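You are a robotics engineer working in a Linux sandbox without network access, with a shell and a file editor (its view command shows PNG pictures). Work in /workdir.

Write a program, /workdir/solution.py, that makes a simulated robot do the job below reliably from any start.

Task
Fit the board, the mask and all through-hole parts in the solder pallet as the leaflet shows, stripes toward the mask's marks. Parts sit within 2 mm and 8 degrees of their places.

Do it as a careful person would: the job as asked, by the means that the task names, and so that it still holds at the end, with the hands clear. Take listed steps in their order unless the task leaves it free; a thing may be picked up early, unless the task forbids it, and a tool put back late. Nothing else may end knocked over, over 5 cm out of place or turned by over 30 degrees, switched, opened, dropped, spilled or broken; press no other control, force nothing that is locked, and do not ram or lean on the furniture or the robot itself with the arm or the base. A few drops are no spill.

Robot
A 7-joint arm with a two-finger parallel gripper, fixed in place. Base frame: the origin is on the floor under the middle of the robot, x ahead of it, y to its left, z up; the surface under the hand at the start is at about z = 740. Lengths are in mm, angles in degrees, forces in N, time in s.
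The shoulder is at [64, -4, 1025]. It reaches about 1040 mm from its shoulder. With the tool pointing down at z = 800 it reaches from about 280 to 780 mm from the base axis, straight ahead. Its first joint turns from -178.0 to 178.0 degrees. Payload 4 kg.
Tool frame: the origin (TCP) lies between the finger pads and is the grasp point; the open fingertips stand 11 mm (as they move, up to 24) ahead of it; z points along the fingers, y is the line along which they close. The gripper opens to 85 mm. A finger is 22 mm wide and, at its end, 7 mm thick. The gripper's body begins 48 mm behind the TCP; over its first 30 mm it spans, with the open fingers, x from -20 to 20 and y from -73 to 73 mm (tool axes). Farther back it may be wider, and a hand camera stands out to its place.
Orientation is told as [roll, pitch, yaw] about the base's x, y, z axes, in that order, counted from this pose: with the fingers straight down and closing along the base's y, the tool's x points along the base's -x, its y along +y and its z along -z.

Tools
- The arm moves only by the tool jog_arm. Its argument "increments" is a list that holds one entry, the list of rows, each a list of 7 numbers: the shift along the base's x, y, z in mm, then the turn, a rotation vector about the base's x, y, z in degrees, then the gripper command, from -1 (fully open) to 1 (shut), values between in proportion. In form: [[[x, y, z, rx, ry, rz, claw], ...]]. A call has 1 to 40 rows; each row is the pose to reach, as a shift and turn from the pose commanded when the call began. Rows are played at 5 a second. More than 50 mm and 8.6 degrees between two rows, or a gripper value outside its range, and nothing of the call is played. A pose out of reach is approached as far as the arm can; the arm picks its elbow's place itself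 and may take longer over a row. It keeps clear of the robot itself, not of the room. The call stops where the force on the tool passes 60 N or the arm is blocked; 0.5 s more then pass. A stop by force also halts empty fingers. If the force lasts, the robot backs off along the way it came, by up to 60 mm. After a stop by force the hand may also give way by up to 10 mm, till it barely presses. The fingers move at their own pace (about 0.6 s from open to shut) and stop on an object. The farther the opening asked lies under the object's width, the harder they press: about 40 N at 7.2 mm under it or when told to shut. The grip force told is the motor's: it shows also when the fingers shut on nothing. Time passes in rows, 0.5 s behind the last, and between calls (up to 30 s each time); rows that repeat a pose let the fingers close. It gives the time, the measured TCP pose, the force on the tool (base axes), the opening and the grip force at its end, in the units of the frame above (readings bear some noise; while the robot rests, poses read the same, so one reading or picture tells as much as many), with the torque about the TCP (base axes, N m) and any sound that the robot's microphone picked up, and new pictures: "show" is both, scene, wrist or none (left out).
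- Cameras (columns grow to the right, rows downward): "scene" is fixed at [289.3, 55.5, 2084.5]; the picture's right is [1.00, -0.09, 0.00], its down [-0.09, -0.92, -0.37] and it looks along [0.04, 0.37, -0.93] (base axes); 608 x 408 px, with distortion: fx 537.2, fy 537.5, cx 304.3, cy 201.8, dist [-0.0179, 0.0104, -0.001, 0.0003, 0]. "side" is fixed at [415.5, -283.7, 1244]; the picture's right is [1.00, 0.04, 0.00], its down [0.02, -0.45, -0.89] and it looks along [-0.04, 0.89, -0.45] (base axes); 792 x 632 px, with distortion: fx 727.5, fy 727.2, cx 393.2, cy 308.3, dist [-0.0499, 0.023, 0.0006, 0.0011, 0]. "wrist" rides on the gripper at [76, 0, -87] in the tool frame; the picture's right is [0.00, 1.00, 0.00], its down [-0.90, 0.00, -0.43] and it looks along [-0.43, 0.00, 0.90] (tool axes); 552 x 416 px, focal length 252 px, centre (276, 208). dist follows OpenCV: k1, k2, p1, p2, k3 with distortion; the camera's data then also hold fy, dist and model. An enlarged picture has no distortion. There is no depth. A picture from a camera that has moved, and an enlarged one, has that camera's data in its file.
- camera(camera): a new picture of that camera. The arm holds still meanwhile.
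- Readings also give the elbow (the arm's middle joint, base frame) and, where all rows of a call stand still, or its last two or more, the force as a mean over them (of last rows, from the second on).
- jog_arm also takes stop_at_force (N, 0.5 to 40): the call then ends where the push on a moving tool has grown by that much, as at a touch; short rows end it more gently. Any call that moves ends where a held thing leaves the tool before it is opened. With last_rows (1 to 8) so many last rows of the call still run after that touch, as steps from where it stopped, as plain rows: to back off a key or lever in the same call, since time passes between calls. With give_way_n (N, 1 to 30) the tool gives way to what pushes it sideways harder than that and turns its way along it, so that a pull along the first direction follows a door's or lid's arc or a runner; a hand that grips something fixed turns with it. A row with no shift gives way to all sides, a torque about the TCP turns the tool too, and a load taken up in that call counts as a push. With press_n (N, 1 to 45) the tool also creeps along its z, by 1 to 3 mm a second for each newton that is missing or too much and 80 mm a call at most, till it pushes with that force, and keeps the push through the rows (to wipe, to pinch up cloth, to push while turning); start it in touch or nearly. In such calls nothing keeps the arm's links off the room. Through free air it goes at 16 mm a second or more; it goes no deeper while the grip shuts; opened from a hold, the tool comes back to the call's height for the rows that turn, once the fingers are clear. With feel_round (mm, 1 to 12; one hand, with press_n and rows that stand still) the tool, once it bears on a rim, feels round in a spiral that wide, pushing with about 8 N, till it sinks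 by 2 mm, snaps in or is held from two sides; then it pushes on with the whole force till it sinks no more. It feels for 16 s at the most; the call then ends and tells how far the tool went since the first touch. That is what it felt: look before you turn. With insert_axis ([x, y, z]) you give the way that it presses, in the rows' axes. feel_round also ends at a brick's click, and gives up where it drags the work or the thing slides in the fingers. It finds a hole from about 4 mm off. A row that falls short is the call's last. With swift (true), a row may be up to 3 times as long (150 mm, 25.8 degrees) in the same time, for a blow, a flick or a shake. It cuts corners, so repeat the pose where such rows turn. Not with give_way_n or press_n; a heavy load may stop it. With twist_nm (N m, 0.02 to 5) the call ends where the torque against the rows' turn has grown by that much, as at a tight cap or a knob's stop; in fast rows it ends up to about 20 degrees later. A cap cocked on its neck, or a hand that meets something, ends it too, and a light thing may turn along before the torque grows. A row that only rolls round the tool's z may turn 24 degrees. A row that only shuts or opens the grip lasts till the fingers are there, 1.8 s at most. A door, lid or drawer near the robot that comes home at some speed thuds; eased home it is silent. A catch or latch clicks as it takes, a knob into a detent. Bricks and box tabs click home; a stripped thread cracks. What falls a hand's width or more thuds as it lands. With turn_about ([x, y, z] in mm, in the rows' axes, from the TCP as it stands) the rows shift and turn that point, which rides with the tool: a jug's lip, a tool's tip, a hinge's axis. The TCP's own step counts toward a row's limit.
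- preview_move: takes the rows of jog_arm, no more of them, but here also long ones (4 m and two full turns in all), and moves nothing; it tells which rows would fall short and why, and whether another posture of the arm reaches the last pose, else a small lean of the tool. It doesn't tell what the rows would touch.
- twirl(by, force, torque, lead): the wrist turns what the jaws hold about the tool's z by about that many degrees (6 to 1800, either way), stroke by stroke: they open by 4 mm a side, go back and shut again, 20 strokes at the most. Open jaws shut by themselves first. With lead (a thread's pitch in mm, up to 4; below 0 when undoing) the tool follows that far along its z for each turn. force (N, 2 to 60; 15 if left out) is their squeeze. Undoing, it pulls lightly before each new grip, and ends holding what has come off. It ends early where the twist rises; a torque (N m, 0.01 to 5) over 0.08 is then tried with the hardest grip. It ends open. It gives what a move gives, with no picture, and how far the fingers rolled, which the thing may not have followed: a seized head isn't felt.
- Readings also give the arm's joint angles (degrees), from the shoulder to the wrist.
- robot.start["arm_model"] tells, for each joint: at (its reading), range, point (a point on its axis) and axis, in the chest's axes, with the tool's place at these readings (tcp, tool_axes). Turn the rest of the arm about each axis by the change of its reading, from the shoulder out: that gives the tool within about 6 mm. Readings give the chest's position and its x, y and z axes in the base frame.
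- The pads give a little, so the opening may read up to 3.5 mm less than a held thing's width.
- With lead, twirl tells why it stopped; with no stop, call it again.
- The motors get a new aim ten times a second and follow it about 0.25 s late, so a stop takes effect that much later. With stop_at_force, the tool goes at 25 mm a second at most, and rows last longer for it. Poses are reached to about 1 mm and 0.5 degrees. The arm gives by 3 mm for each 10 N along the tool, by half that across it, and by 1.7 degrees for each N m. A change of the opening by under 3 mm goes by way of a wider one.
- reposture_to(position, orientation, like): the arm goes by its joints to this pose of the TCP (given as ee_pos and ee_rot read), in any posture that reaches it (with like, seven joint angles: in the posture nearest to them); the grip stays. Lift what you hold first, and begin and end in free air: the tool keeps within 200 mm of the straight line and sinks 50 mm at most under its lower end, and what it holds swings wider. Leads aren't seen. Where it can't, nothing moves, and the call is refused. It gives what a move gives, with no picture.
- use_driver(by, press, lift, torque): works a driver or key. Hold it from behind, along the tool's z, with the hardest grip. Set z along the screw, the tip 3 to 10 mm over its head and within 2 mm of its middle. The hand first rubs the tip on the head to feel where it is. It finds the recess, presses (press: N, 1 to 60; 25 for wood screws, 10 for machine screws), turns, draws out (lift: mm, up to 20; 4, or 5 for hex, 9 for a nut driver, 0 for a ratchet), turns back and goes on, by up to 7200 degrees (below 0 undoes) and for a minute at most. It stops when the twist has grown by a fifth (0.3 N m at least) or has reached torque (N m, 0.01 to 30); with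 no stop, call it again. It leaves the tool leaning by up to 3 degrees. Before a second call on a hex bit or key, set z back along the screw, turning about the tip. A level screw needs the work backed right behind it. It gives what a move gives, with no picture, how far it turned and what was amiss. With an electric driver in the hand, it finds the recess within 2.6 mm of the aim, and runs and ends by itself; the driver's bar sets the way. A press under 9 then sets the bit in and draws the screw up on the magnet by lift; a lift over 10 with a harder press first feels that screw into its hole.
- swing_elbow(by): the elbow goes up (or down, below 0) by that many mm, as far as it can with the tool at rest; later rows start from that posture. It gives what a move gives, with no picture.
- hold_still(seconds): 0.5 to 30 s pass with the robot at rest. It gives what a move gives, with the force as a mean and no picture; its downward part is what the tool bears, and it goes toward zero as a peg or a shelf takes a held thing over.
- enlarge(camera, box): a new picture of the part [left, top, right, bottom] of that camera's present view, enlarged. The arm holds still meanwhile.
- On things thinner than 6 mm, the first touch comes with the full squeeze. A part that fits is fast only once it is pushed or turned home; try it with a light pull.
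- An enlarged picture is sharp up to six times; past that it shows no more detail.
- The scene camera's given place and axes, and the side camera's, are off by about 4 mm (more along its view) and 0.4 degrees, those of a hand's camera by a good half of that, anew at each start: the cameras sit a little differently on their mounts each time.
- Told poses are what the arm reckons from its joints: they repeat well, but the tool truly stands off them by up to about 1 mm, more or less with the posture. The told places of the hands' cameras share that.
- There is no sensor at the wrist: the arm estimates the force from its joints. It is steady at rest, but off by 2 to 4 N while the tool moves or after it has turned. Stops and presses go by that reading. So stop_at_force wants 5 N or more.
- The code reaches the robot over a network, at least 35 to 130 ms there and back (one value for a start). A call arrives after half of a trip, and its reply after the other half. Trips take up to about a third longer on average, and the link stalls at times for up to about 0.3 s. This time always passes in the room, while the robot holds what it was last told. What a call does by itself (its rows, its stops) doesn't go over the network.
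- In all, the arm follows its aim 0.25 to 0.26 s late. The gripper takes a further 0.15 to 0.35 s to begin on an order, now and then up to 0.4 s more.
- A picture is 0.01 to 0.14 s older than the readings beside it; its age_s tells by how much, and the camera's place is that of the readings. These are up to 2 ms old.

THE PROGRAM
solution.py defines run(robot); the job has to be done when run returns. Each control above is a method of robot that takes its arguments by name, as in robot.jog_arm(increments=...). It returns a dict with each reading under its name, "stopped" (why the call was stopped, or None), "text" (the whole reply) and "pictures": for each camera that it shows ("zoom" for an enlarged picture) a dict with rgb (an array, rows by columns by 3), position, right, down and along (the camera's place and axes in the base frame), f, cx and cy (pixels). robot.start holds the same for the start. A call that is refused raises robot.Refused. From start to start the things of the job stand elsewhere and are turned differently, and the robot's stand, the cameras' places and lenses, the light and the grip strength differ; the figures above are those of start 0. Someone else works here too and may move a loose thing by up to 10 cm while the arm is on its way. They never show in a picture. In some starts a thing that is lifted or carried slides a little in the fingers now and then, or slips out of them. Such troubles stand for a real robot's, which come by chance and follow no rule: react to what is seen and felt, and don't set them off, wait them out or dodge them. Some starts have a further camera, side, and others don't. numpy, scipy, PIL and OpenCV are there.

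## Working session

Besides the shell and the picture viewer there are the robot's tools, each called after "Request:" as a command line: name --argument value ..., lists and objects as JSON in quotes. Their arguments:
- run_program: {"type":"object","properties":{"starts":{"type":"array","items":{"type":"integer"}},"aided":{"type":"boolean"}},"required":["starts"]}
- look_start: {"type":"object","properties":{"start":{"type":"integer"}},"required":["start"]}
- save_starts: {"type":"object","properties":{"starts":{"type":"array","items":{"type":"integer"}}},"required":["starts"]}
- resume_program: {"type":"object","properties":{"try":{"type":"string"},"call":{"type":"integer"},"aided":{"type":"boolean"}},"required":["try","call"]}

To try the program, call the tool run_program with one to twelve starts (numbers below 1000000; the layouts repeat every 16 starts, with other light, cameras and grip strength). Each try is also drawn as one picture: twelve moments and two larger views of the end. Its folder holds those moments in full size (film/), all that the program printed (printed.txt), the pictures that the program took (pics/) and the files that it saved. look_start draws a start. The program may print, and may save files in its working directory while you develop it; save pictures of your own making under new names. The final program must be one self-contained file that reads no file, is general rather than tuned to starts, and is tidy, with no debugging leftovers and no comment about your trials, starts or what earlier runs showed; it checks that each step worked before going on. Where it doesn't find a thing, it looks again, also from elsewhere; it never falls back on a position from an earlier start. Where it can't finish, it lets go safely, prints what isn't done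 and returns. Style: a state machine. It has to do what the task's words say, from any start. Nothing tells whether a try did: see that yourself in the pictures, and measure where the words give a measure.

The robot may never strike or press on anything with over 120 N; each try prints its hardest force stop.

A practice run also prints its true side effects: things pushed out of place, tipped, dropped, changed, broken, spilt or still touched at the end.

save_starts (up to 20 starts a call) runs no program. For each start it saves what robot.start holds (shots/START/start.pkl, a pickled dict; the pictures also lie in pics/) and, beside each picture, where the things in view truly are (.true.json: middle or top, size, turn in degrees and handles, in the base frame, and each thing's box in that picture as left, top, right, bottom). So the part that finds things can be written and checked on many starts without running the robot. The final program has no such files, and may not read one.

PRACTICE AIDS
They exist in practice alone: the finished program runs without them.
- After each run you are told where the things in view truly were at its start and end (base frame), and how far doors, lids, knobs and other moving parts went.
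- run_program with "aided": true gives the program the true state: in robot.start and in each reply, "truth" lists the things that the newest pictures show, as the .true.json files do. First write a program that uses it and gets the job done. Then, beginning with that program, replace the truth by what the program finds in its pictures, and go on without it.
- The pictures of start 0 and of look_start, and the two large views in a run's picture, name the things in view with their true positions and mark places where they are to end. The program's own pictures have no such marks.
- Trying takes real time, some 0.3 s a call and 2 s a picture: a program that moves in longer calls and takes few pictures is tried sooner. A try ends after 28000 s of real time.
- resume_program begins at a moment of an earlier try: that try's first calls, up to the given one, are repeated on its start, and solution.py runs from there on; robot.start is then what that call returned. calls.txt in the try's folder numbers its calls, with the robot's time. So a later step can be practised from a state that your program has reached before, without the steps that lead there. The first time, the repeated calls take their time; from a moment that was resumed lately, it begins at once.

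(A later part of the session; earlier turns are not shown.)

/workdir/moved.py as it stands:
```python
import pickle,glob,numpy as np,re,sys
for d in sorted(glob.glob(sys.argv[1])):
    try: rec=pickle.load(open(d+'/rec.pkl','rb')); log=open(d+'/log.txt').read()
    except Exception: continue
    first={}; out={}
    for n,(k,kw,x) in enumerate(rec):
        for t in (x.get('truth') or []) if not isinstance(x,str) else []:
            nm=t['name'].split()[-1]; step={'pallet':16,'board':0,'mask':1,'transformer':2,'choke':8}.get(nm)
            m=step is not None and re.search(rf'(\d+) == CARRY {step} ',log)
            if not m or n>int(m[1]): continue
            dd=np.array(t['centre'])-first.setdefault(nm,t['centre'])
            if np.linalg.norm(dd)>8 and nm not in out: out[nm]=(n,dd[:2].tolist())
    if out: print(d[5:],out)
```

```bash
cd /workdir && cat src/d_arm.py src/e_grips.py; cat ed.py sh.py lg.sh dev.py
```

```text
# ---------------------------------------------------------------- the arm

SHOULDER = np.array([60.0, 0, 1025])
UPPER_ARM, FOREARM, WRIST = 421.0, 314.0, 310.0


class Slipped(Exception):
    """The held thing has left the fingers."""


class Blocked(Exception):
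    """The arm did not get where it was sent."""


def wrist_from_shoulder(tool):
    return tool[:3, 3] - WRIST * tool[:3, 2] - SHOULDER


def stretch(tool):
    return norm(wrist_from_shoulder(tool))


def wrist_turn(tool):
    """Roughly the last joint's angle; it is 0 with the camera on the side away from the robot."""
    return wrapped(yaw_of(tool @ DOWN) - bearing(wrist_from_shoulder(tool)) + 180)


def wrist_bend(tool):
    """How far the tool is bent down from the forearm's line; near 0 the wrist may flip over."""
    wrist, span = wrist_from_shoulder(tool), stretch(tool)
    fold = np.arccos(np.clip((span ** 2 + FOREARM ** 2 - UPPER_ARM ** 2) / (2 * span * FOREARM), -1, 1))
    dip = np.arctan2(-tool[2, 2], tool[:3, 2] @ heading(bearing(wrist)))
    return np.degrees(dip - fold + np.arcsin(wrist[2] / span))


def tool_pose(place, twist, lean):
    return pose(place, lean) @ pose(turn=twist * Z) @ DOWN


def twist_and_lean(tool):
    twist = yaw_of(tool @ DOWN)
    return twist, turn_of(tool @ DOWN @ pose(turn=-twist * Z))


class Arm:
    """Moves the tool to poses in the base frame, works the fingers and takes pictures."""

    def __init__(self, robot):
        self.robot = robot
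        self.read(robot.start)
        self.aim, self.free_moves = self.tool, 1
        self.opening = OPEN
        self.load, self.struck = None, False
        self.lens = robot.start["pictures"]["wrist"]
        self.mount = inverse(self.tool) @ camera_pose(self.lens)
        self.mount_error = np.eye(4)

    def read(self, reply):
        turn = Rotation.from_euler("xyz", reply["ee_rot"], degrees=True).as_rotvec(degrees=True)
        self.tool = pose(reply["ee_pos"], turn) @ DOWN
        self.width, self.force = reply["width"], np.array(reply["force"], float)
        self.joints = reply["joint angles"]

    def play(self, poses, guard=None):
        """Sends the tool through the poses; tells whether that went without a stop."""
        options = {"stop_at_force": guard} if guard else {}
        claw = np.clip(1 - 2 * self.opening / OPEN, -1, 1)
        for first in range(0, len(poses), 22):
            batch = poses[first:first + 22]
            rows = [np.r_[(p - self.aim)[:3, 3], turn_of(p @ inverse(self.aim)), claw].tolist() for p in batch]
            reply = self.robot.jog_arm(increments=[rows], **options)
            self.read(reply)
            self.aim = batch[-1]
            distance, angle = apart(self.aim, self.tool)
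            self.struck = bool(reply["stopped"])
            stopped = self.struck or distance > 7 or angle > 3
            if stopped:
                self.aim, self.free_moves = self.tool, 0
            if self.load is not None and self.width < 4:
                raise Slipped
            if stopped:
                return False
        return True

    def settle(self):
        """Draws the reckoned aim toward the reading; the two agree on average in free air."""
        self.free_moves = min(self.free_moves + 1, 5)
        self.aim = between(self.aim, self.tool, 1 / self.free_moves)

    def slide(self, target, step=20, guard=None):
        """Goes straight to the pose; tells whether that went without a stop."""
        distance, angle = apart(self.aim, target)
        n = int(max(distance / step, angle / 6)) + 1
        return self.play([between(self.aim, target, min(i / n, 1)) for i in range(1, n + 3)], guard)

    def lower(self, target, step=5, guard=14):
        """Goes straight to the pose until something resists; tells whether it got there."""
        idle = self.force
        for _ in range(3):
            if self.slide(target, step, guard):
                return True
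            if norm(self.force - idle) > guard / 2:
                break
        return False

    def feel_in(self):
        """Presses lightly downward and feels round until the held thing sinks."""
        self.read(self.robot.jog_arm(increments=[[[0, 0, 0, 0, 0, 0, 1]] * 2],
                                     press_n=10, feel_round=2.5, insert_axis=[0, 0, -1]))
        self.aim, self.free_moves = self.tool, 0

    def cleared(self, tool):
        """The pose, raised as far as hand and load need to pass over everything on the bench."""
        points = hand_skin(20) if self.load is None else np.vstack([hand_skin(20), self.load])
        return raised(tool, max(0, CLEAR - apply(tool, points)[:, 2].min()))

    def hover(self, tool):
        """The cleared pose from which the open fingers come in squarely to this one."""
        up = Z - tool[:3, 1] * tool[2, 1]
        return pose(up / up[2] * (self.cleared(tool) - tool)[2, 3]) @ tool

    def travel(self, target):
        """Goes up, across and down to the pose; where the joints don't follow, in another posture."""
        for attempt in range(3):
            distance, angle = apart(self.cleared(self.aim), self.cleared(target))
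            near = distance < 30 and angle < 25
            if abs(self.joints[2]) > 45 and not near:
                self.raise_elbow()
            twisted = abs(self.joints[4]) > 100 or abs(self.joints[2]) > 80
            if attempt == 2 or twisted and not near:
                self.unwind()
            if attempt == 2:
                self.reposture(raised(self.cleared(target), 80))
            if self.play(self.route(target, near or attempt == 2)):
                return self.settle()
            if self.struck:
                break
        raise Blocked

    def route(self, target, near):
        """The poses on the way; unless the target is near, the hand turns the way that the last joint allows."""
        start, end = self.cleared(self.aim), self.cleared(target)
        (twist, lean), (last_twist, last_lean) = twist_and_lean(start), twist_and_lean(end)
        sweep = wrapped(bearing(wrist_from_shoulder(end)) - bearing(wrist_from_shoulder(start)))
        turn = 0 if near else wrist_turn(end) - self.joints[6] + sweep
        turn += wrapped(last_twist - twist - turn)
        step = 45 if self.load is None else 30
        n = int(1.5 * max(apart(start, end)[0] / step, np.hypot(turn, norm(last_lean - lean)) / 7.5)) + 1
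        poses = self.plumb(self.aim, start)
        for part in np.arange(1, n + 1) / n:
            part = part * part * (3 - 2 * part)
            place = (start + part * (end - start))[:3, 3]
            poses.append(self.cleared(tool_pose(place, twist + part * turn, lean + part * (last_lean - lean))))
        return poses + self.plumb(end, target) + [target] * 3

    @staticmethod
    def plumb(a, b):
        n = int(np.ceil(apart(a, b)[0] / 15))
        return [between(a, b, (i + 1) / n) for i in range(n)]

    def withdraw(self):
        """Lifts the empty hand over everything; the fingers then open wide with the next move."""
        if apart(self.cleared(self.aim), self.aim)[0] > 3:
            self.slide(self.cleared(self.aim), 8)
        self.opening = OPEN

    def raise_elbow(self):
        self.slide(raised(self.cleared(self.aim), 10), 8)
        self.read(self.robot.swing_elbow(by=250))
        self.aim, self.free_moves = self.tool, 1

    def unwind(self):
        """Rises and takes the arm back to its usual posture, with the elbow up."""
        direction = bearing(self.tool[:3, 3] - SHOULDER)
        usual = tool_pose(SHOULDER + 420 * heading(direction), direction - 180, (0, 0, 0))
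        self.slide(self.cleared(self.aim), 8)
        self.slide(pose((usual - self.aim)[:3, 3] * (0.2, 0.2, 0.5)) @ self.aim)
        if not self.reposture(usual):
            self.raise_elbow()
            self.play(self.route(usual, False))
            self.reposture(usual)

    def reposture(self, tool):
        """Goes to the pose by the joints; tells whether the arm found a way."""
        like = [bearing(wrist_from_shoulder(tool)), 20, 0, 90, 0, wrist_bend(tool), wrist_turn(tool)]
        angles = Rotation.from_matrix((tool @ DOWN)[:3, :3]).as_euler("xyz", degrees=True)
        try:
            self.read(self.robot.reposture_to(position=tool[:3, 3].tolist(), orientation=angles.tolist(),
                                              like=np.array(like).tolist()))
        except self.robot.Refused:
            return False
        self.aim, self.free_moves = self.tool, 1
        return True

    def park(self, direction):
        """Draws the hand back from the bench; its camera then looks over the bench."""
        self.travel(tool_pose(470 * heading(direction) + (BENCH_HEIGHT + 260) * Z, direction - 50, (0, 0, 0)))

    def set_fingers(self, opening):
        self.opening, self.load = opening, None
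        self.play([self.aim] * 4)

    def vantage(self, point, distance, swing=0, lean=20, sideways=0):
        """A pose from which the wrist camera sees the point, leaning outward as suits the arm."""
        out = bearing(point - SHOULDER)
        sight = apply(self.mount, distance * unit(np.array([0, -0.26, 1])))
        for angle in sorted(range(-30, 75, 5), key=lambda angle: abs(angle - lean)):
            tool = tool_pose(point, out - 180 + swing, angle * heading(out - 90) + sideways * heading(out))
            tool = self.cleared(tool @ pose(-sight))
            if stretch(tool) < 695 and wrist_bend(tool) > 15:
                break
        return tool

    def look(self, point=None, zoom=3):
        """The wrist camera's view, enlarged around the point if one is given."""
        if point is None:
            picture = self.robot.camera(camera="wrist")["pictures"]["wrist"]
        else:
            seen = apply(inverse(self.tool @ self.mount), point)
            size = np.array(self.lens["rgb"].shape[1::-1])
            half = size / zoom / 2
            middle = (self.lens["cx"], self.lens["cy"]) + self.lens["f"] * seen[:2] / seen[2]
            middle = np.clip(middle, half, size - half)
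            box = np.r_[middle - half, middle + half].round().astype(int).tolist()
            picture = self.robot.enlarge(camera="wrist", box=box)["pictures"]["zoom"]
        hand = hand_shape(round(self.width + 1))
        return View(picture, camera_pose(picture) @ self.mount_error, [(hand, self.tool)])

    def overview(self):
        rows, columns = self.robot.start["pictures"]["scene"]["rgb"].shape[:2]
        picture = self.robot.enlarge(camera="scene", box=[0, 0, columns, rows])["pictures"]["zoom"]
        return View(picture, camera_pose(picture))


# ---------------------------------------------------------------- choosing a grip

LET_GO, ROOM = 4, 2.4


@dataclass(eq=False)
class Berth:
    """A place to put a thing: its pose on a plate (or, with none, on the bench), how deep it is sunk
    there, the cost of the detour and, once it is reckoned, the merit of the move that leads on from it.
    """
    plate: "Thing"
    place: np.ndarray
    sunk: float
    detour: float
    prospect: float = None

    @property
    def at(self):
        return self.plate.at @ self.place if self.plate else self.place


@dataclass
class Grip:
    """The tool's pose in a thing's frame, the width held and the opening to come in with."""
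    tool: np.ndarray
    width: int
    opening: int


def squared(at, shape, tool):
    """A thing's pose once the closing pads have turned it square and pushed it to their middle."""
    pivot, across = apply(at, shape.handle[0]), tool[:3, 1]
    if abs(across @ at[:3, 2]) > 0.7:
        return at
    closing = bearing(across @ at[:3, :3])
    side = at[:3, :3] @ heading(closing if shape.round else closing - wrapped(closing, 90))
    return pose(across * dot(tool[:3, 3] - pivot, across)) @ turned(at, np.degrees(np.cross(side, across)), pivot)


def hand_clearance(tool, openings, obstacles):
    return min(clearance(apply(tool, hand_skin(opening)), obstacles) for opening in openings)


def letting_go(tool, width, obstacles):
    """The gap left when the fingers open, and the pose for that: a little toward the freer side."""
    options = []
    for side in (0, -1, 1):
        shifted = tool @ pose(side * Y)
        options.append((min(hand_clearance(shifted, [width + LET_GO], obstacles), ROOM), shifted))
        if options[0][0] > 1:
            break
    return max(options, key=lambda option: round(option[0], 1))


def intrusion(tool, fence):
    """How far the hand reaches over ground where something stands that isn't known, from 0 to 1."""
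    marks = apply(tool, [(85, 0, -104), (0, 0, -120), (0, 0, -250), (0, 55, -70), (0, -55, -70)])
    return 1 - norm(marks[:, None, :2] - fence[:, :2]).min(initial=35) / 35


def awkwardness(tool, fence):
    """A cost for leaning, twisting and stretching the arm; endless where the pose won't do."""
    lean, turn, span = tilt_of(tool @ DOWN), abs(wrist_turn(tool)), max(stretch(tool), stretch(raised(tool, 55)))
    if lean > 68 or turn > 140 or not 330 < span < 722:
        return np.inf
    strains = lean / 120, turn / 500, max(span - 670, 0) / 100, np.clip(15 - wrist_bend(tool), 0, 30) / 70
    return lean / 1000 + norm(strains) ** 2 + 3 * intrusion(tool, fence) ** 2


def closings(shape, at):
    """The ways to pinch a thing: a frame whose y is the closing line, the width, points to cover, a cost."""
    middle, half, is_round = shape.handle
    core = lattice(*[np.linspace(-0.95, 0.95, n) for n in (7, 7, 21)]) * half
    first = bearing(at[2]) + 90 if is_round and 5 < tilt_of(at) < 175 else 0
    for angle in first + np.arange(0, 360, 30 if is_round else 90):
        width = 2 * (half[0] if is_round else abs(heading(angle) @ half))
        lever, unsteady = abs(middle @ heading(angle + 90)), shape.wobble > 1 and width < shape.size[1]
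        yield pose(middle, (angle - 90) * Z), round(width), core * (Z if is_round else 1), lever / 100 + 1.3 * unsteady
    for angle in (-90, 90):
        yield pose(shape.middle - PIN / 2 * Z, angle * X), round(shape.size[2] + PIN), core, 1.5


def possible_grips(shape, at, goal, sunk, fence):
    """Grips, as (merit, tool pose, width), that suit the arm at both of the thing's poses."""
    places = lattice(spread(16, 4), [0], spread(14, 1))
    found = []
    for closing, width, core, drawback in closings(shape, at):
        slopes = [abs((m @ closing)[2, 1]) for m in (at, goal)]
        if max(slopes) > 0.6:
            continue
        back = pose(-fingertip(width) * Z)
        for pitch in range(-180, 180, 5):
            frame = closing @ pose(turn=pitch * Y) @ DOWN
            if max((m @ frame)[2, 2] for m in (at, goal)) > -0.3:
                continue
            cost = drawback + norm(slopes) ** 2 + sum(awkwardness(m @ frame @ back, fence) for m in (at, goal))
            if cost == np.inf:
                continue
            inside = core @ frame[:3, :3] - places[:, None]
            held = ((abs(inside[..., 0]) < 10.5) & (inside[..., 2] < -0.5)).mean(1)
            merit = -0.12 / np.clip(held, 0.01, 0.65) - cost - abs(places[:, 0]) / 150
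            tips = apply(frame, places[:, None] + (11 * X, -11 * X))
            usable = held > 0.15
            for m, floor in ((at, 0), (goal, sunk)):
                usable &= apply(m, tips)[..., 2].min(1) > apply(m, shape.spots[:, :3])[:, 2].min() + floor + 1.2
            found += [(merit[i], frame @ pose(places[i]) @ back, width) for i in np.flatnonzero(usable)]
    return sorted(found, key=lambda entry: -entry[0])


def choose_grip(shape, at, berths, obstacles, fence):
    """The best grip for a thing, the berth to take it to and their merit; the grip is None if none will do.

    A berth that is a detour counts only if a further move leads on from it.
    """
    rooms = {}

    def room(tool, width, play):
        key = tool.tobytes(), play
        if key not in rooms:
            rooms[key] = min(hand_clearance(at @ tool, [width, width + 2 * play], obstacles), ROOM)
        return rooms[key]

    def grip_for(berth, to_beat):
        grip = None
        for merit, tool, width in possible_grips(shape, at, berth.at, berth.sunk, fence):
            if merit - berth.detour <= to_beat:
                break
            if room(tool, width, 2) <= 0.5:
                continue
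            gap = letting_go(berth.at @ tool, width, obstacles)[0]
            if gap < -0.6 or shape.distance(apply(tool, hand_skin(width + LET_GO))).min() < 1.4:
                continue
            for play in (6, 4, 3, 2):
                spare = room(tool, width, play)
                total = merit - berth.detour - 0.12 * (2 * ROOM - spare - gap) - 0.005 * (6 - play) ** 2
                if spare > 0.5 and total > to_beat:
                    grip, to_beat = Grip(tool, width, width + 2 * play), total
                if spare == ROOM:
                    break
        return grip, to_beat

    best, best_merit = (None, None), -np.inf
    for berth in berths:
        if -berth.detour > best_merit:
            grip, merit = grip_for(berth, best_merit)
            if grip and berth.prospect is None:
                onward = [other for other in berths if other.detour <= berth.detour - 1]
                berth.prospect = choose_grip(shape, berth.at, onward, obstacles, fence)[2] / 2 if onward else 0
            if grip and merit + berth.prospect > best_merit:
                best, best_merit = (grip, berth), merit + berth.prospect
    return *best, best_merit


def choose_berth(held, width, planned, berths, obstacles, fence):
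    """The berth that suits a thing best, as it has come to sit in the fingers."""
    def cost(berth):
        tool = berth.at @ inverse(held)
        strain = awkwardness(tool, fence)
        if strain == np.inf or letting_go(tool, width, obstacles)[0] < -2:
            return np.inf
        return berth.detour + strain / 2 + 0.6 * (berth is not planned)

    return min([planned, *berths], key=cost)
import glob
def F(f): return glob.glob(f'/workdir/src/{f}_*.py')[0]
def sub(f,a,b):
    f=F(f); s=open(f).read(); assert s.count(a)==1,(f,a,s.count(a)); open(f,'w').write(s.replace(a,b))
def cut(f,a,b,new):
    f=F(f); s=open(f).read(); assert s.count(a)==1,(f,a,s.count(a)); i=s.index(a); j=s.index(b,i+1) if b else len(s); open(f,'w').write(s[:i]+new+s[j:])
from dev import *
# sh.py ncols width run:n[:fitindex] ...
ims=[];R={}
for a in sys.argv[3:]:
    p=[int(x) if i else x for i,x in enumerate(a.split(':'))]; r=R.setdefault(p[0],None) or Run(p[0]); R[p[0]]=r
    im=draw(r.view(p[1]),[r.fits(p[1])[i] for i in p[2:]],label=a); ims.append(cv2.resize(im,(1104,832)))
sheet(ims,int(sys.argv[1]),w=int(sys.argv[2]))
#!/bin/bash
# lg.sh run.start from to [grep -v pattern]
r=${1%%.*}; s=${1##*.}; [ "$r" = "$1" ] && s='*'
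awk -v a=$2 -v b=$3 '$1>=a && $1<=b' /workdir/runs/$(printf %03d $r)_start$s/log.txt | grep -Ev "${4:-match_plate|stripe_turned|  fit |CHOOSE}" | tr -s ' ' | cut -c1-230
import glob,pickle,json,sys,time
exec(''.join(open(f).read() for f in sorted(glob.glob('/workdir/src/[a-y]_*.py'))))
np.set_printoptions(suppress=True,linewidth=200,precision=2)
def L(n,d='runs/004_start0'): return pickle.load(open(f'{d}/{n}.pkl','rb'))
HE0=pose([1.75,-1.24,3.61],[.35,.05,0])
def toolof(p): 
    m=np.eye(4); m[:3,:3]=Rotation.from_euler('xyz',p['ee_rot'],degrees=True).as_matrix(); m[:3,3]=p['ee_pos']; return m@DOWN
def V(n,d='runs/004_start0',he=HE0):
    p=L(n,d); v=View(p,camera_pose(p)@he,[(hand_shape(p['width']),toolof(p))]); v.tool=toolof(p); return v
def draw(v,items,others=(),k=2,label=''):
    im=cv2.resize(np.clip(np.exp(v.tone)-30,0,255).astype(np.uint8)[:,:,::-1],None,fx=k,fy=k,interpolation=cv2.INTER_CUBIC)
    for shape,at in items:
        P,n,w=v.contour(shape,at,others)
        if not len(P): continue
        px=v.project(apply(at,P)); sc=v.scale(at[:3,3]); o,s=v.nearest_edges(px,n,.7*sc)
        for q,oo,ss in zip(px,o,s): cv2.circle(im,tuple((((q+.5)*k-.5)*8).astype(int).tolist()),9,(0,255,0) if ss>0 and abs(oo)<.4*sc else (0,0,255),-1,cv2.LINE_AA,3)
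    cv2.putText(im,label,(3,14),0,.5,(255,0,255),1)
    return im
def sheet(ims,nc,out='v/a.png',w=None):
    h0,w0=ims[0].shape[:2]; w=w or w0; ims=[cv2.resize(i,(w,h0*w//w0),interpolation=cv2.INTER_AREA) for i in ims]
    while len(ims)%nc: ims.append(ims[0]*0)
    cv2.imwrite(out,np.vstack([np.hstack(ims[i:i+nc]) for i in range(0,len(ims),nc)]))
def S(m): return f'{m[:3,3]} {Rotation.from_matrix(m[:3,:3]).as_euler("xyz",degrees=True)}'

import os,re
from PIL import Image
class Run:
    def __init__(s,d):
        a=str(d).split('.'); s.d=glob.glob(f'/workdir/runs/{int(a[0]):03d}_start'+(a[1] if a[1:] else '*'))[0]; s.rec=pickle.load(open(s.d+'/rec.pkl','rb')); s.log=open(s.d+'/log.txt').read().split('\n')
        s.he=np.eye(4); files=sorted([f for f in glob.glob(s.d+'/pics/*.png') if not os.path.basename(f).startswith('000_')],key=lambda f:int(os.path.basename(f).split('_')[0])); calls=[n for n,(k,kw,r) in enumerate(s.rec) if n and not isinstance(r,str) and r['pictures']]; assert len(files)==len(calls),(len(files),len(calls)); s.files=dict(zip(calls,files))
        for l in s.log:
            if 'mount_error' in l: last=s.pose(l)
            if 'calibrate = True' in l: s.he=s.he@last
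    @staticmethod
    def pose(l,k=0):
        g=re.findall(r'\[([^\]]*)\]',l); m=np.eye(4); m[:3,3]=[float(x) for x in g[2*k].split()]; m[:3,:3]=Rotation.from_euler('xyz',[float(x) for x in g[2*k+1].split()],degrees=True).as_matrix(); return m
    def reply(s,n):
        r=s.rec[n][2]
        if isinstance(r,str): return r
        r=dict(r); r['pictures']={c:dict(p,rgb=np.array(Image.open(s.files[n] if n else f'{s.d}/pics/000_{c}.png').convert('RGB'))) for c,p in r['pictures'].items()}; return r
    def view(s,n,he=None):
        p=next(iter(s.reply(n)['pictures'].values())); last=next(r for k,kw,r in s.rec[n::-1] if 'ee_pos' in r)
        if s.rec[n][1].get('camera')=='scene': return View(p,camera_pose(p))
        v=View(p,camera_pose(p)@(s.he if he is None else he),[(hand_shape(round(last['width']+1)),toolof(last))]); v.tool=toolof(last); return v
    def fits(s,n):
        out=[]
        for l in s.log:
            m=re.match(r'\s*(\d+)\s+fit (.*?) = ',l)
            if m and int(m[1])==n: out.append(({**PARTS,**PLATES}[m[2]],s.pose(l)))
        return out
```

```bash
cd /workdir && grep -n "==\|SHAKEN" runs/018_start113/log.txt | tr -s ' ' | cut -c1-100 | head -60; ./lg.sh 18.113 66 92 "match_plate|stripe_turned|CHOOSE"
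```

```text
1: 0 == SURVEY None t 0
18: 4 == CALIBRATE None t 8.6
58: 17 == CHOOSE None t 37.7
59: 17 == LOCATE 0 board t 37.7
71: 19 == ASSESS 0 board t 43.8
72: 19 == APPROACH 0 board t 43.8
73: 19 SHAKEN board [31.38 8.56 0. ] -6.228319130463911
79: 21 == LOCATE 0 board t 47.3
100: 25 == ASSESS 0 board t 53.0
101: 25 == APPROACH 0 board t 53.0
108: 27 == GRASP 0 board t 56.1
115: 30 == CARRY 0 board t 61.5
116: 30 SHAKEN pallet [ 47.4 -18.94 0. ] -8.530965711020745
120: 33 == ALIGN 0 board t 69.3
139: 35 == CARRY 0 board t 69.3
142: 37 == ALIGN 0 board t 73.6
157: 39 == INSERT 0 board t 73.6
162: 42 == RELEASE 0 board t 81.4
166: 45 == VERIFY 0 board t 86.9
172: 48 == CHOOSE 0 board t 88.9
173: 48 == LOCATE 1 mask t 88.9
185: 50 == ASSESS 1 mask t 92.4
186: 50 == APPROACH 1 mask t 92.4
187: 50 SHAKEN mask [ 13.76 -42.14 0. ] 10.226717696211985
193: 52 == LOCATE 1 mask t 100.3
214: 56 == ASSESS 1 mask t 106.0
215: 56 == APPROACH 1 mask t 106.0
222: 58 == GRASP 1 mask t 113.4
229: 61 == CARRY 1 mask t 118.6
230: 61 SHAKEN pallet [-23.1 -76.11 -0. ] -15.023374670638283
234: 64 == ALIGN 1 mask t 126.4
267: 70 == CARRY 1 mask t 135.2
270: 72 == ALIGN 1 mask t 140.3
289: 74 == CARRY 1 mask t 140.3
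292: 76 == ALIGN 1 mask t 144.3
307: 78 == INSERT 1 mask t 144.3
316: 82 == COAX 1 mask t 152.5
318: 82 == CARRY 1 mask t 152.5
321: 84 == ALIGN 1 mask t 156.5
345: 86 == INSERT 1 mask t 156.5
354: 90 == COAX 1 mask t 164.8
356: 90 == CARRY 1 mask t 164.8
359: 92 == ALIGN 1 mask t 168.6
383: 94 == INSERT 1 mask t 168.6
392: 98 == COAX 1 mask t 176.9
394: 98 == CARRY 1 mask t 176.9
397:100 == ALIGN 1 mask t 180.7
421:102 == INSERT 1 mask t 180.7
430:106 == COAX 1 mask t 189.1
432:106 == CARRY 1 mask t 189.1
435:108 == ALIGN 1 mask t 193.0
459:110 == INSERT 1 mask t 193.0
468:114 == COAX 1 mask t 201.2
470:114 == CARRY 1 mask t 201.2
473:116 == ALIGN 1 mask t 205.0
497:118 == INSERT 1 mask t 205.0
506:122 == COAX 1 mask t 213.2
508:122 == SET_DOWN 1 mask t 213.2
516:126 == RETIRE 1 mask t 219.2
520:129 == REPORT 1 mask t 228.5
 66 fit pallet = ([359.53 659.8 739.75] [ -0. -0. -49.75], 0.24) d [ 0.18 -0.07 -0. ] [-0. -0. 0.03] 
 66 track_pallet mask = False 
 67 jog 4 [ 0. 0. 10.1 0. -0. -0. 1. ] -> [275.7, 532.2, 840.8] [0.1, 39.9, -154.4] F [0.3, 0.2, 0.4] w 30.0 j7 -48 t 128.7 
 68 swi 1 [0 0 0 0 0 0 0] -> [276.1, 532.1, 840.6] [0.1, 39.9, -154.4] F [-0.3, -2.2, -2.2] w 30.0 j7 -119 t 132.6 
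 68 !! None {'out of reach, approached as far as the arm can': 'row 1'}
 69 jog 10 [39.7 63.9 31.6 -5. 22.8 17.4 1. ] -> [315.2, 595.7, 872.8] [-8.7, 18.3, -141.4] F [0.6, -1.3, -0.5] w 30.0 j7 -56 t 135.2 
 70 fit pallet = ([362.92 648.71 730.8 ] [ -0.13 0.07 -49.63], 0.77) d [-0.46 -0.66 0.88] [-0.13 0.07 -0.13] 
 70 fit pallet = ([238.06 664.86 748.52] [ 0.34 0.12 120.09], 0.16) d [0.48 0.13 0.13] [ 0.34 0.12 -0.16] 
 70 fit pallet = ([362.81 648.72 730.77] [ -0. 0. -49.65], 0.76) d [-0.08 -0.07 -0.02] [-0. 0. -0.03] 
 70 locate_plate pallet = True 0.9s
 70 choose_berth = Berth 0.00 [362.81 648.72 742.37] [ -0. 0. -49.65] 
 70 == CARRY 1 mask t 135.2
 71 jog 5 [0. 0. 8. 0. 0. 0. 1.] -> [315.2, 595.7, 880.4] [-8.7, 18.3, -141.4] F [1.2, 0.3, -0.4] w 30.0 j7 -56 t 137.9 
 72 jog 8 [ 0.8 -2.1 -49.8 8. -21.9 -2.7 1. ] -> [316.0, 593.7, 830.0] [-0.3, 40.1, -139.8] F [-0.3, -1.1, -1.9] w 30.0 j7 -108 t 140.3 
 72 == ALIGN 1 mask t 140.3
 73 fit mask = ([312.93 607.05 795.41] [ 0.01 0.21 -49.64], 0.87) d [-0.2 0.32 -3.94] [ 0.06 -0.05 -0.06] 
 73 fit mask = ([312.93 607.05 795.4 ] [ 0.01 0.21 -49.64], 0.87) d [-0.21 0.32 -1.95] [ 0.06 -0.05 -0.06] 
 73 fit mask = ([312.93 607.05 795.39] [ 0.02 0.21 -49.64], 0.87) d [-0.22 0.32 0.05] [ 0.07 -0.05 -0.05] 
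 73 fit mask = ([312.93 607.05 795.39] [ 0.02 0.21 -49.64], 0.87) d [-0.22 0.32 2.04] [ 0.07 -0.05 -0.06] 
 73 fit mask = ([312.68 606.56 791.09] [ -1.31 0.3 -49.68], 0.30) d [ 0. -0.19 -0.26] [-1.26 0.04 -0.1 ] 
 73 fit mask = ([312.71 606.58 790.98] [ -1.33 0.31 -49.68], 0.30) d [-0.01 -0.16 1.63] [-1.28 0.05 -0.1 ] 
 73 fit mask = ([312.47 606.35 787.1 ] [ -2.82 0.09 -49.39], 0.36) d [ 0.02 -0.48 -0.24] [-2.76 -0.17 0.2 ] 
 73 fit mask = ([312.67 606.72 786.01] [ -2.25 0.2 -49.23], 0.37) d [-0.13 -0.09 0.67] [-2.2 -0.06 0.35] 
 73 in_hand mask = [312.93 607.05 795.33] [ 0.02 0.21 -49.64] slid [ 0.22 -0.22 0.18] [-0.07 0.07 0.01] 
 73 fit pallet = ([363.26 648.88 730.78] [ -0. 0. -49.03], 0.27) d [0.17 0.44 0. ] [ 0. -0. 0.62] 
 73 fit pallet = ([358.87 657.28 731.2 ] [ 0.92 0.19 -49.53], 0.94) d [ 1.77 -2.16 0.43] [0.92 0.19 0.87] 
 74 fit pallet = ([360.24 657.69 730.77] [ 0. 0. -49.68], 0.82) d [0.58 1.3 0. ] [ 0. 0. -0.14] 
 74 track_pallet mask = True 0.5s
 74 choose_berth = Berth 0.00 [360.24 657.69 742.37] [ 0. 0. -49.68] 
 74 == CARRY 1 mask t 140.3
 75 jog 5 [ 0. 0. 8. -0. 0. -0. 1.] -> [316.4, 594.0, 838.3] [-0.3, 40.1, -139.8] F [-0.9, 0.4, -0.2] w 30.0 j7 -105 t 142.9 
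 76 jog 4 [-2.5 8.6 -7.7 -0.1 0. 0. 1. ] -> [313.2, 601.8, 830.8] [-0.3, 40.1, -139.8] F [-0.2, -1.9, -1.2] w 30.0 j7 -105 t 144.3 
 76 == ALIGN 1 mask t 144.3
 77 fit mask = ([310.38 615.35 798.82] [ 0.87 0.24 -49.77], 0.35) d [ 0.02 0.32 -1.3 ] [ 0.85 0.03 -0.14] 
 77 fit mask = ([309.95 615.13 795.99] [ 0.02 0.19 -49.63], 0.87) d [-0.09 -0.15 -2.13] [ 0. -0.02 0.01] 
 77 fit mask = ([309.95 615.13 795.99] [ 0.02 0.19 -49.63], 0.87) d [-0.1 -0.15 -0.14] [ 0. -0.02 0.01] 
 77 fit mask = ([309.95 615.13 795.98] [ 0.03 0.2 -49.63], 0.87) d [-0.11 -0.15 1.86] [ 0.01 -0.01 0.01] 
 77 fit mask = ([309.62 614.56 794.42] [ -3.57 0.16 -49.67], 0.38) d [ 0.11 -0.77 2.29] [-3.59 -0.05 -0.03] 
 77 fit mask = ([309.71 614.69 791.46] [ -1.15 0.3 -49.66], 0.29) d [ 0.08 -0.61 1.33] [-1.17 0.09 -0.02] 
 77 fit mask = ([309.82 614.87 787.39] [ -1.78 0.25 -49.27], 0.31) d [ 0.02 -0.42 -0.74] [-1.8 0.04 0.36] 
 77 fit mask = ([309.71 614.82 786.68] [ -2.36 0.17 -49.19], 0.34) d [-0.03 -0.54 0.56] [-2.39 -0.04 0.45] 
 77 in_hand mask = [309.95 615.13 796.12] [ 0.02 0.19 -49.63] slid [-0.11 -0.11 -0.1 ] [-0.01 0. -0.02] 
 77 fit pallet = ([359.79 657.25 730.78] [ 0. 0. -49.61], 0.78) d [ 0.04 -0.63 0. ] [0. 0. 0.07] 
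 78 fit pallet = ([359.77 657.18 730.78] [ 0. 0. -49.65], 0.83) d [ 0.04 -0.05 0. ] [ 0. 0. -0.04] 
 78 track_pallet mask = True 
 78 choose_berth = Berth 0.00 [359.77 657.18 742.38] [ 0. 0. -49.65] 
 78 == INSERT 1 mask t 144.3
 79 jog 8 [49.4 41.7 -0. -0. -0. 0. 1. ] -> [363.0, 643.9, 830.2] [-0.3, 40.1, -139.8] F [-0.4, -0.6, -1.5] w 30.0 j7 -90 t 147.0 
 80 jog 10 [ -0. 0. -38.5 -0. -0. -0. 1. ] 14 -> [364.1, 646.0, 809.9] [-1.5, 40.7, -140.5] F [-0.6, -1.4, 1.1] w 30.0 j7 -96 t 149.4 stopped in row 9: the force on the tool changed by as much as was asked; the commanded pose now 
 80 !! stopped in row 9: the force on the tool changed by as much as was asked; the commanded pose now lies on the row's line, as far along as the tool got {'stopped in row 9': "the force on the tool changed by as much as was aske
 81 jog 6 [ -1.1 -2.1 -17.8 -1.2 -0.2 -0.1 1. ] 14 -> [365.0, 646.0, 809.7] [-1.5, 40.9, -140.4] F [2.3, 0.6, -0.3] w 30.5 j7 -96 t 151.0 stopped in row 5: the force on the tool changed by as much as was asked; the commanded pose 
 81 !! stopped in row 5: the force on the tool changed by as much as was asked; the commanded pose now lies on the row's line, as far along as the tool got {'stopped in row 5': "the force on the tool changed by as much as was aske
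 82 jog 6 [ -2. -2.1 -17.6 -1.4 -0.1 -0.2 1. ] 14 -> [364.9, 646.4, 809.6] [-1.5, 41.1, -140.4] F [-2.6, -0.6, -0.3] w 30.5 j7 -96 t 152.5 stopped in row 5: the force on the tool changed by as much as was asked; the commanded pose
 82 !! stopped in row 5: the force on the tool changed by as much as was asked; the commanded pose now lies on the row's line, as far along as the tool got {'stopped in row 5': "the force on the tool changed by as much as was aske
 82 height_left = 32.50 
 82 == COAX 1 mask t 152.5
 82 height_left = 32.50 
 82 == CARRY 1 mask t 152.5
 83 jog 5 [ 0. 0. 8. -0. -0. 0. 1.] -> [365.3, 647.0, 817.1] [-1.4, 41.1, -140.4] F [-1.8, -0.2, -4.3] w 30.5 j7 -95 t 154.1 
 84 jog 9 [-51.5 -44.5 13.1 -1.5 0.1 -0.2 1. ] -> [313.8, 602.7, 830.2] [0.1, 40.1, -139.8] F [-1.8, 0.2, -3.2] w 30.5 j7 -102 t 156.5 
 84 == ALIGN 1 mask t 156.5
 85 fit mask = ([310.46 615.33 799.61] [ -0.86 -0.21 -49.62], 0.48) d [ 0.27 -0.57 0.15] [-0.88 -0.1 0.26] 
 85 fit mask = ([310.42 615.36 799.33] [ -0.91 -0.09 -49.62], 0.47) d [ 0.22 -0.59 1.88] [-0.93 0.03 0.26] 
 85 fit mask = ([310.44 616.02 794.53] [ -1.35 -0.1 -49.88], 0.65) d [-0.28 -0.14 -0.93] [-1.37 0.01 0.01] 
 85 fit mask = ([310.46 616.02 794.48] [ -1.31 -0.11 -49.88], 0.65) d [-0.26 -0.13 1.02] [-1.33 0.01 0.01] 
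 85 fit mask = ([310.47 616.03 794.43] [ -1.29 -0.11 -49.88], 0.65) d [-0.26 -0.12 2.98] [-1.31 -0. 0.01] 
 85 fit mask = ([311.7 615.62 790.46] [ 1.32 -0.1 -49.88], 0.52) d [0.85 0.56 1. ] [1.3 0.01 0.01] 
 85 fit mask = ([310.46 616.08 787.53] [ -0.99 -0.04 -49.77], 0.31) d [-0.31 -0.09 0.08] [-1.01 0.07 0.11] 
 85 fit mask = ([310.51 616.1 787.38] [ -0.87 -0.03 -49.74], 0.31) d [-0.29 -0.04 1.93] [-0.89 0.08 0.14] 
 85 fit mask = ([310.43 616.04 794.54] [ -1.36 -0.11 -49.89], 0.65) d [-0.02 0. 0.01] [-0.02 -0.01 -0.01] 
 85 fit mask = ([308.93 615.49 797.09] [ -1.14 0.53 -49.54], 0.79) d [-0.84 0.31 -2.4 ] [1.84 0.63 0.37] 
 85 fit mask = ([310.43 616.03 794.56] [ -1.37 -0.1 -49.88], 0.65) d [-0.29 0.48 -0.27] [ 0.61 0.01 -0. ] 
 85 fit mask = ([310.44 616.02 794.52] [ -1.34 -0.1 -49.88], 0.65) d [-0.27 0.16 0.72] [-0.36 0.01 0. ] 
 85 fit mask = ([309.48 615.84 797.31] [ -2.47 0.21 -49.73], 0.68) d [-0.76 0.28 -0.53] [1.51 0.32 0.17] 
 85 fit mask = ([310.43 615.99 794.48] [ -1.26 -0.1 -49.88], 0.64) d [-0.26 0.73 -0.08] [-1.28 0.01 -0. ] 
 85 fit mask = ([310.44 616.01 794.5 ] [ -1.3 -0.11 -49.87], 0.65) d [-0.27 0.45 0.97] [-2.32 0.01 0.01] 
 85 fit mask = ([309.48 615.86 797.31] [ -2.5 0.2 -49.74], 0.67) d [-0.76 -0.28 -0.74] [2.48 0.3 0.16] 
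 85 fit mask = ([309.67 615.58 795.15] [ -0.45 0.22 -49.63], 0.67) d [-0.43 0.24 2.66] [-2.47 0.34 0.24] 
 85 in_hand mask = [308.93 615.49 797.09] [ -1.14 0.53 -49.54] slid [-0.07 -0.69 -1.8 ] [ 0.71 -1.16 0.15] 0.6s
 85 fit pallet = ([360.13 657.15 730.78] [ 0. 0. -49.6], 0.79) d [0.26 0.25 0. ] [0. 0. 0.05] 
 86 fit pallet = ([360.14 657.17 730.78] [ 0. 0. -49.68], 0.85) d [-0.01 0.02 0. ] [ 0. 0. -0.08] 
 86 track_pallet mask = True 
 86 choose_berth = Berth 0.00 [360.14 657.17 742.38] [ 0. 0. -49.68] 
 86 == INSERT 1 mask t 156.5
 87 jog 8 [50.5 41.5 -1.1 0.3 -1.2 -0.1 1. ] -> [364.2, 643.8, 828.5] [0.7, 41.0, -139.5] F [-1.3, -0.5, -3.1] w 30.5 j7 -91 t 159.7 
 88 jog 10 [ 0. 0.2 -38.3 0. -0.1 -0. 1. ] 14 -> [364.6, 644.7, 809.7] [-0.1, 41.3, -139.9] F [0.3, -0.4, -0.5] w 30.5 j7 -94 t 161.9 stopped in row 8: the force on the tool changed by as much as was asked; the commanded pose now 
 88 !! stopped in row 8: the force on the tool changed by as much as was asked; the commanded pose now lies on the row's line, as far along as the tool got {'stopped in row 8': "the force on the tool changed by as much as was aske
 89 jog 6 [ -0.3 -0.5 -19.2 -0.6 -0.4 -0.2 1. ] 14 -> [363.9, 644.5, 809.9] [0.7, 41.7, -139.5] F [-0.6, -0.7, -0.2] w 30.5 j7 -95 t 163.4 stopped in row 4: the force on the tool changed by as much as was asked; the commanded pose
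 89 !! stopped in row 4: the force on the tool changed by as much as was asked; the commanded pose now lies on the row's line, as far along as the tool got {'stopped in row 4': "the force on the tool changed by as much as was aske
 90 jog 6 [ 0.4 -0.3 -19.4 -0.4 0.3 -0.1 1. ] 14 -> [364.4, 645.1, 809.8] [0.9, 41.3, -139.4] F [0.9, 0.8, 1.5] w 30.5 j7 -93 t 164.8 stopped in row 4: the force on the tool changed by as much as was asked; the commanded pose now 
 90 !! stopped in row 4: the force on the tool changed by as much as was asked; the commanded pose now lies on the row's line, as far along as the tool got {'stopped in row 4': "the force on the tool changed by as much as was aske
 90 height_left = 34.29 
 90 == COAX 1 mask t 164.8
 90 height_left = 34.29 
 90 == CARRY 1 mask t 164.8
 91 jog 5 [ 0. 0. 8. -0. 0. 0. 1.] -> [364.5, 644.1, 816.5] [1.6, 41.1, -138.9] F [1.0, 0.5, -3.5] w 30.5 j7 -91 t 166.4 
 92 jog 8 [-49.5 -43.1 11.3 0. 0.1 -0. 1. ] -> [315.0, 600.9, 828.7] [1.3, 40.7, -139.1] F [-0.2, 0.6, -1.6] w 30.5 j7 -100 t 168.6 
 92 == ALIGN 1 mask t 168.6
```

```bash
cd /workdir && grep -n "SHAKEN" runs/018_start115/log.txt | tr -s ' ' | cut -c1-100; n=$(grep "SHAKEN" runs/018_start115/log.txt | tail -1 | awk '{print $1}'); ./lg.sh 18.115 $n $((n+14)) "stripe_turned|CHOOSE|fit screw" | cut -c1-170; python3 moved.py 'runs/01[0-7]*' 2>&1 | tail -30
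```

```text
77: 22 SHAKEN board [-63.29 -40.69 -0. ] 8.141051890379444
120: 33 SHAKEN pallet [ 47.21 -67.01 0. ] -14.09927297358671
191: 53 SHAKEN mask [-66.11 20.88 0. ] -19.82167676020666
237: 66 SHAKEN pallet [-75.87 -15.55 -0. ] 10.95737799241035
311: 90 SHAKEN pallet [-35.1 -56.44 0. ] -7.705154610521641
385:114 SHAKEN pallet [-43.62 -11.25 0. ] -4.080191742387985
496:152 SHAKEN tray [-33.25 -5.98 0. ] -10.59160355686808
628:190 SHAKEN pallet [-52.29 -45.22 0. ] 16.38464719412253
744:229 SHAKEN tray [-59.78 8.61 0. ] -15.94639611837061
823:250 SHAKEN pallet [-76.8 -37.52 0. ] -9.761523227898575
964:298 SHAKEN pallet [-29.24 -27.65 0. ] 10.776313143609855
1094:345 SHAKEN pallet [ 37.79 -85.17 -0. ] -14.210608423292804
1168:369 SHAKEN pallet [-71.56 4.43 0. ] 15.891577184332832
1331:427 SHAKEN tray [-16.75 -47.17 0. ] -1.9136397066718942
1406:450 SHAKEN pallet [ 17.23 -77.31 0. ] -5.8553914852535485
450 jog 4 [ 0. 0. 0. 0. -0. 0. 1.] -> [473.9, 324.5, 783.2] [-0.1, -1.6, -125.8] F [-0.6, -1.1, 0.1] w 22.8 j7 26 t 789.1 
450 == CARRY 15 screw terminal t 789.1
450 SHAKEN pallet [ 17.23 -77.31 0. ] -5.8553914852535485
451 jog 5 [ 0. 0. 8. 0. -0. 0. 1.] -> [473.8, 324.6, 790.9] [-0.1, -1.6, -125.8] F [0.5, 0.0, -0.3] w 22.8 j7 26 t 790.6 
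452 jog 18 [-176.5 154.8 42.9 1.4 -1.2 -12.2 1. ] -> [297.8, 479.3, 834.5] [-0.1, 0.1, -137.9] F [-0.5, 1.0, 0.4] w 22.8 j7 -10 t 794.8 
452 == ALIGN 15 screw terminal t 794.8
454 in_hand screw terminal = [297.33 479.17 800.22] [ -0.02 0.08 -47.91] slid [ 0. -0.16 0. ] [-0.02 0.01 0.01] 
454 fit mask = ([340.47 518.39 752.17] [ -0. 0. -48.12], 0.12) d [-0.39 -0.24 0. ] [-0. 0. -0.21] 
454 match_plate mask = ([319.9 595.45 752.17] [ 0. 0. -37.91], 0.36) 
454 match_plate mask = ([317.11 595.01 752.17] [ 0. 0. -35.91], 0.33) 
454 fit mask = ([322.07 594.66 752.18] [ -1.21 0.15 -38.93], 0.44) d [0.58 0.03 0.01] [-1.21 0.15 -0.03] 
454 track_pallet screw terminal = False 0.5s
455 jog 7 [ -2.2 -23.1 31.5 17.5 -9.5 0. 1. ] -> [295.4, 455.9, 865.0] [-6.8, 18.9, -138.9] F [0.7, 0.5, -0.2] w 22.8 j7 -4 t 797.5 
456 match_plate pallet = ([204.42 492.72 740.57] [ 0. 0. -37.91], 0.15) 
456 match_plate pallet = ([198.39 494.62 740.57] [ 0. 0. -35.91], 0.16) 
456 fit pallet = ([195.76 486.2 727.33] [ 0.27 0.21 -39.07], 0.26) d [ 0.54 -0.14 -0.27] [ 0.27 0.21 -0.16] 
456 match_plate pallet = ([210.04 493.42 740.57] [ 0. 0. 142.09], 0.20) 
456 match_plate pallet = ([205.67 494.38 740.57] [ 0. 0. 141.09], 0.20) 
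456 fit pallet = ([208.31 488.28 726.12] [ -0.14 0.04 137.94], 0.23) d [-0.35 -0.82 -1.31] [-0.14 0.04 -0.16] 
457 match_plate pallet = ([183.69 512.02 740. ] [ 0. 0. 144.], 0.28) 
458 match_plate pallet = ([154.49 486.59 740. ] [ 0. 0. -136.], 0.19) 
459 jog 22 [ 158.6 -334.3 134.4 -21.1 -8.9 101.7 1. ] -> [454.4, 122.4, 1000.0] [-0.2, 0.1, -35.2] F [-3.1, 2.4, -0.3] w 22.8 j7 127 t 804.0 
460 jog 2 [ 0. 0. 0. 0. 0. -0. 1.] -> [454.3, 122.4, 1000.1] [-0.2, 0.1, -35.2] F [-2.2, 2.1, 0.4] w 22.8 j7 127 t 805.0 
461 match_plate pallet = ([ 173.45 1274.35 740. ] [ 0. 0. -136.], 0.27) 
462 match_plate pallet = ([734.05 248.9 740. ] [ 0. 0. -32.], 0.20) 
463 jog 22 [-348.7 319.3 -0. 0. -0. 60.9 1. ] -> [105.3, 441.6, 1000.3] [0.1, 0.0, 25.8] F [-3.4, 2.0, 0.7] w 22.8 j7 111 t 810.6 
464 jog 7 [-23.7 21.7 -0. 0. -0. 4.1 1. ] -> [82.1, 462.7, 999.6] [0.2, -0.1, 29.9] F [-5.3, 1.7, 1.5] w 22.8 j7 111 t 812.6 
011_start4 {'board': (21, [-34.0, 48.0])}
012_start10 {'board': (23, [-72.0, 63.0])}
015_start4 {'choke': (453, [-188.0, 88.0])}
```

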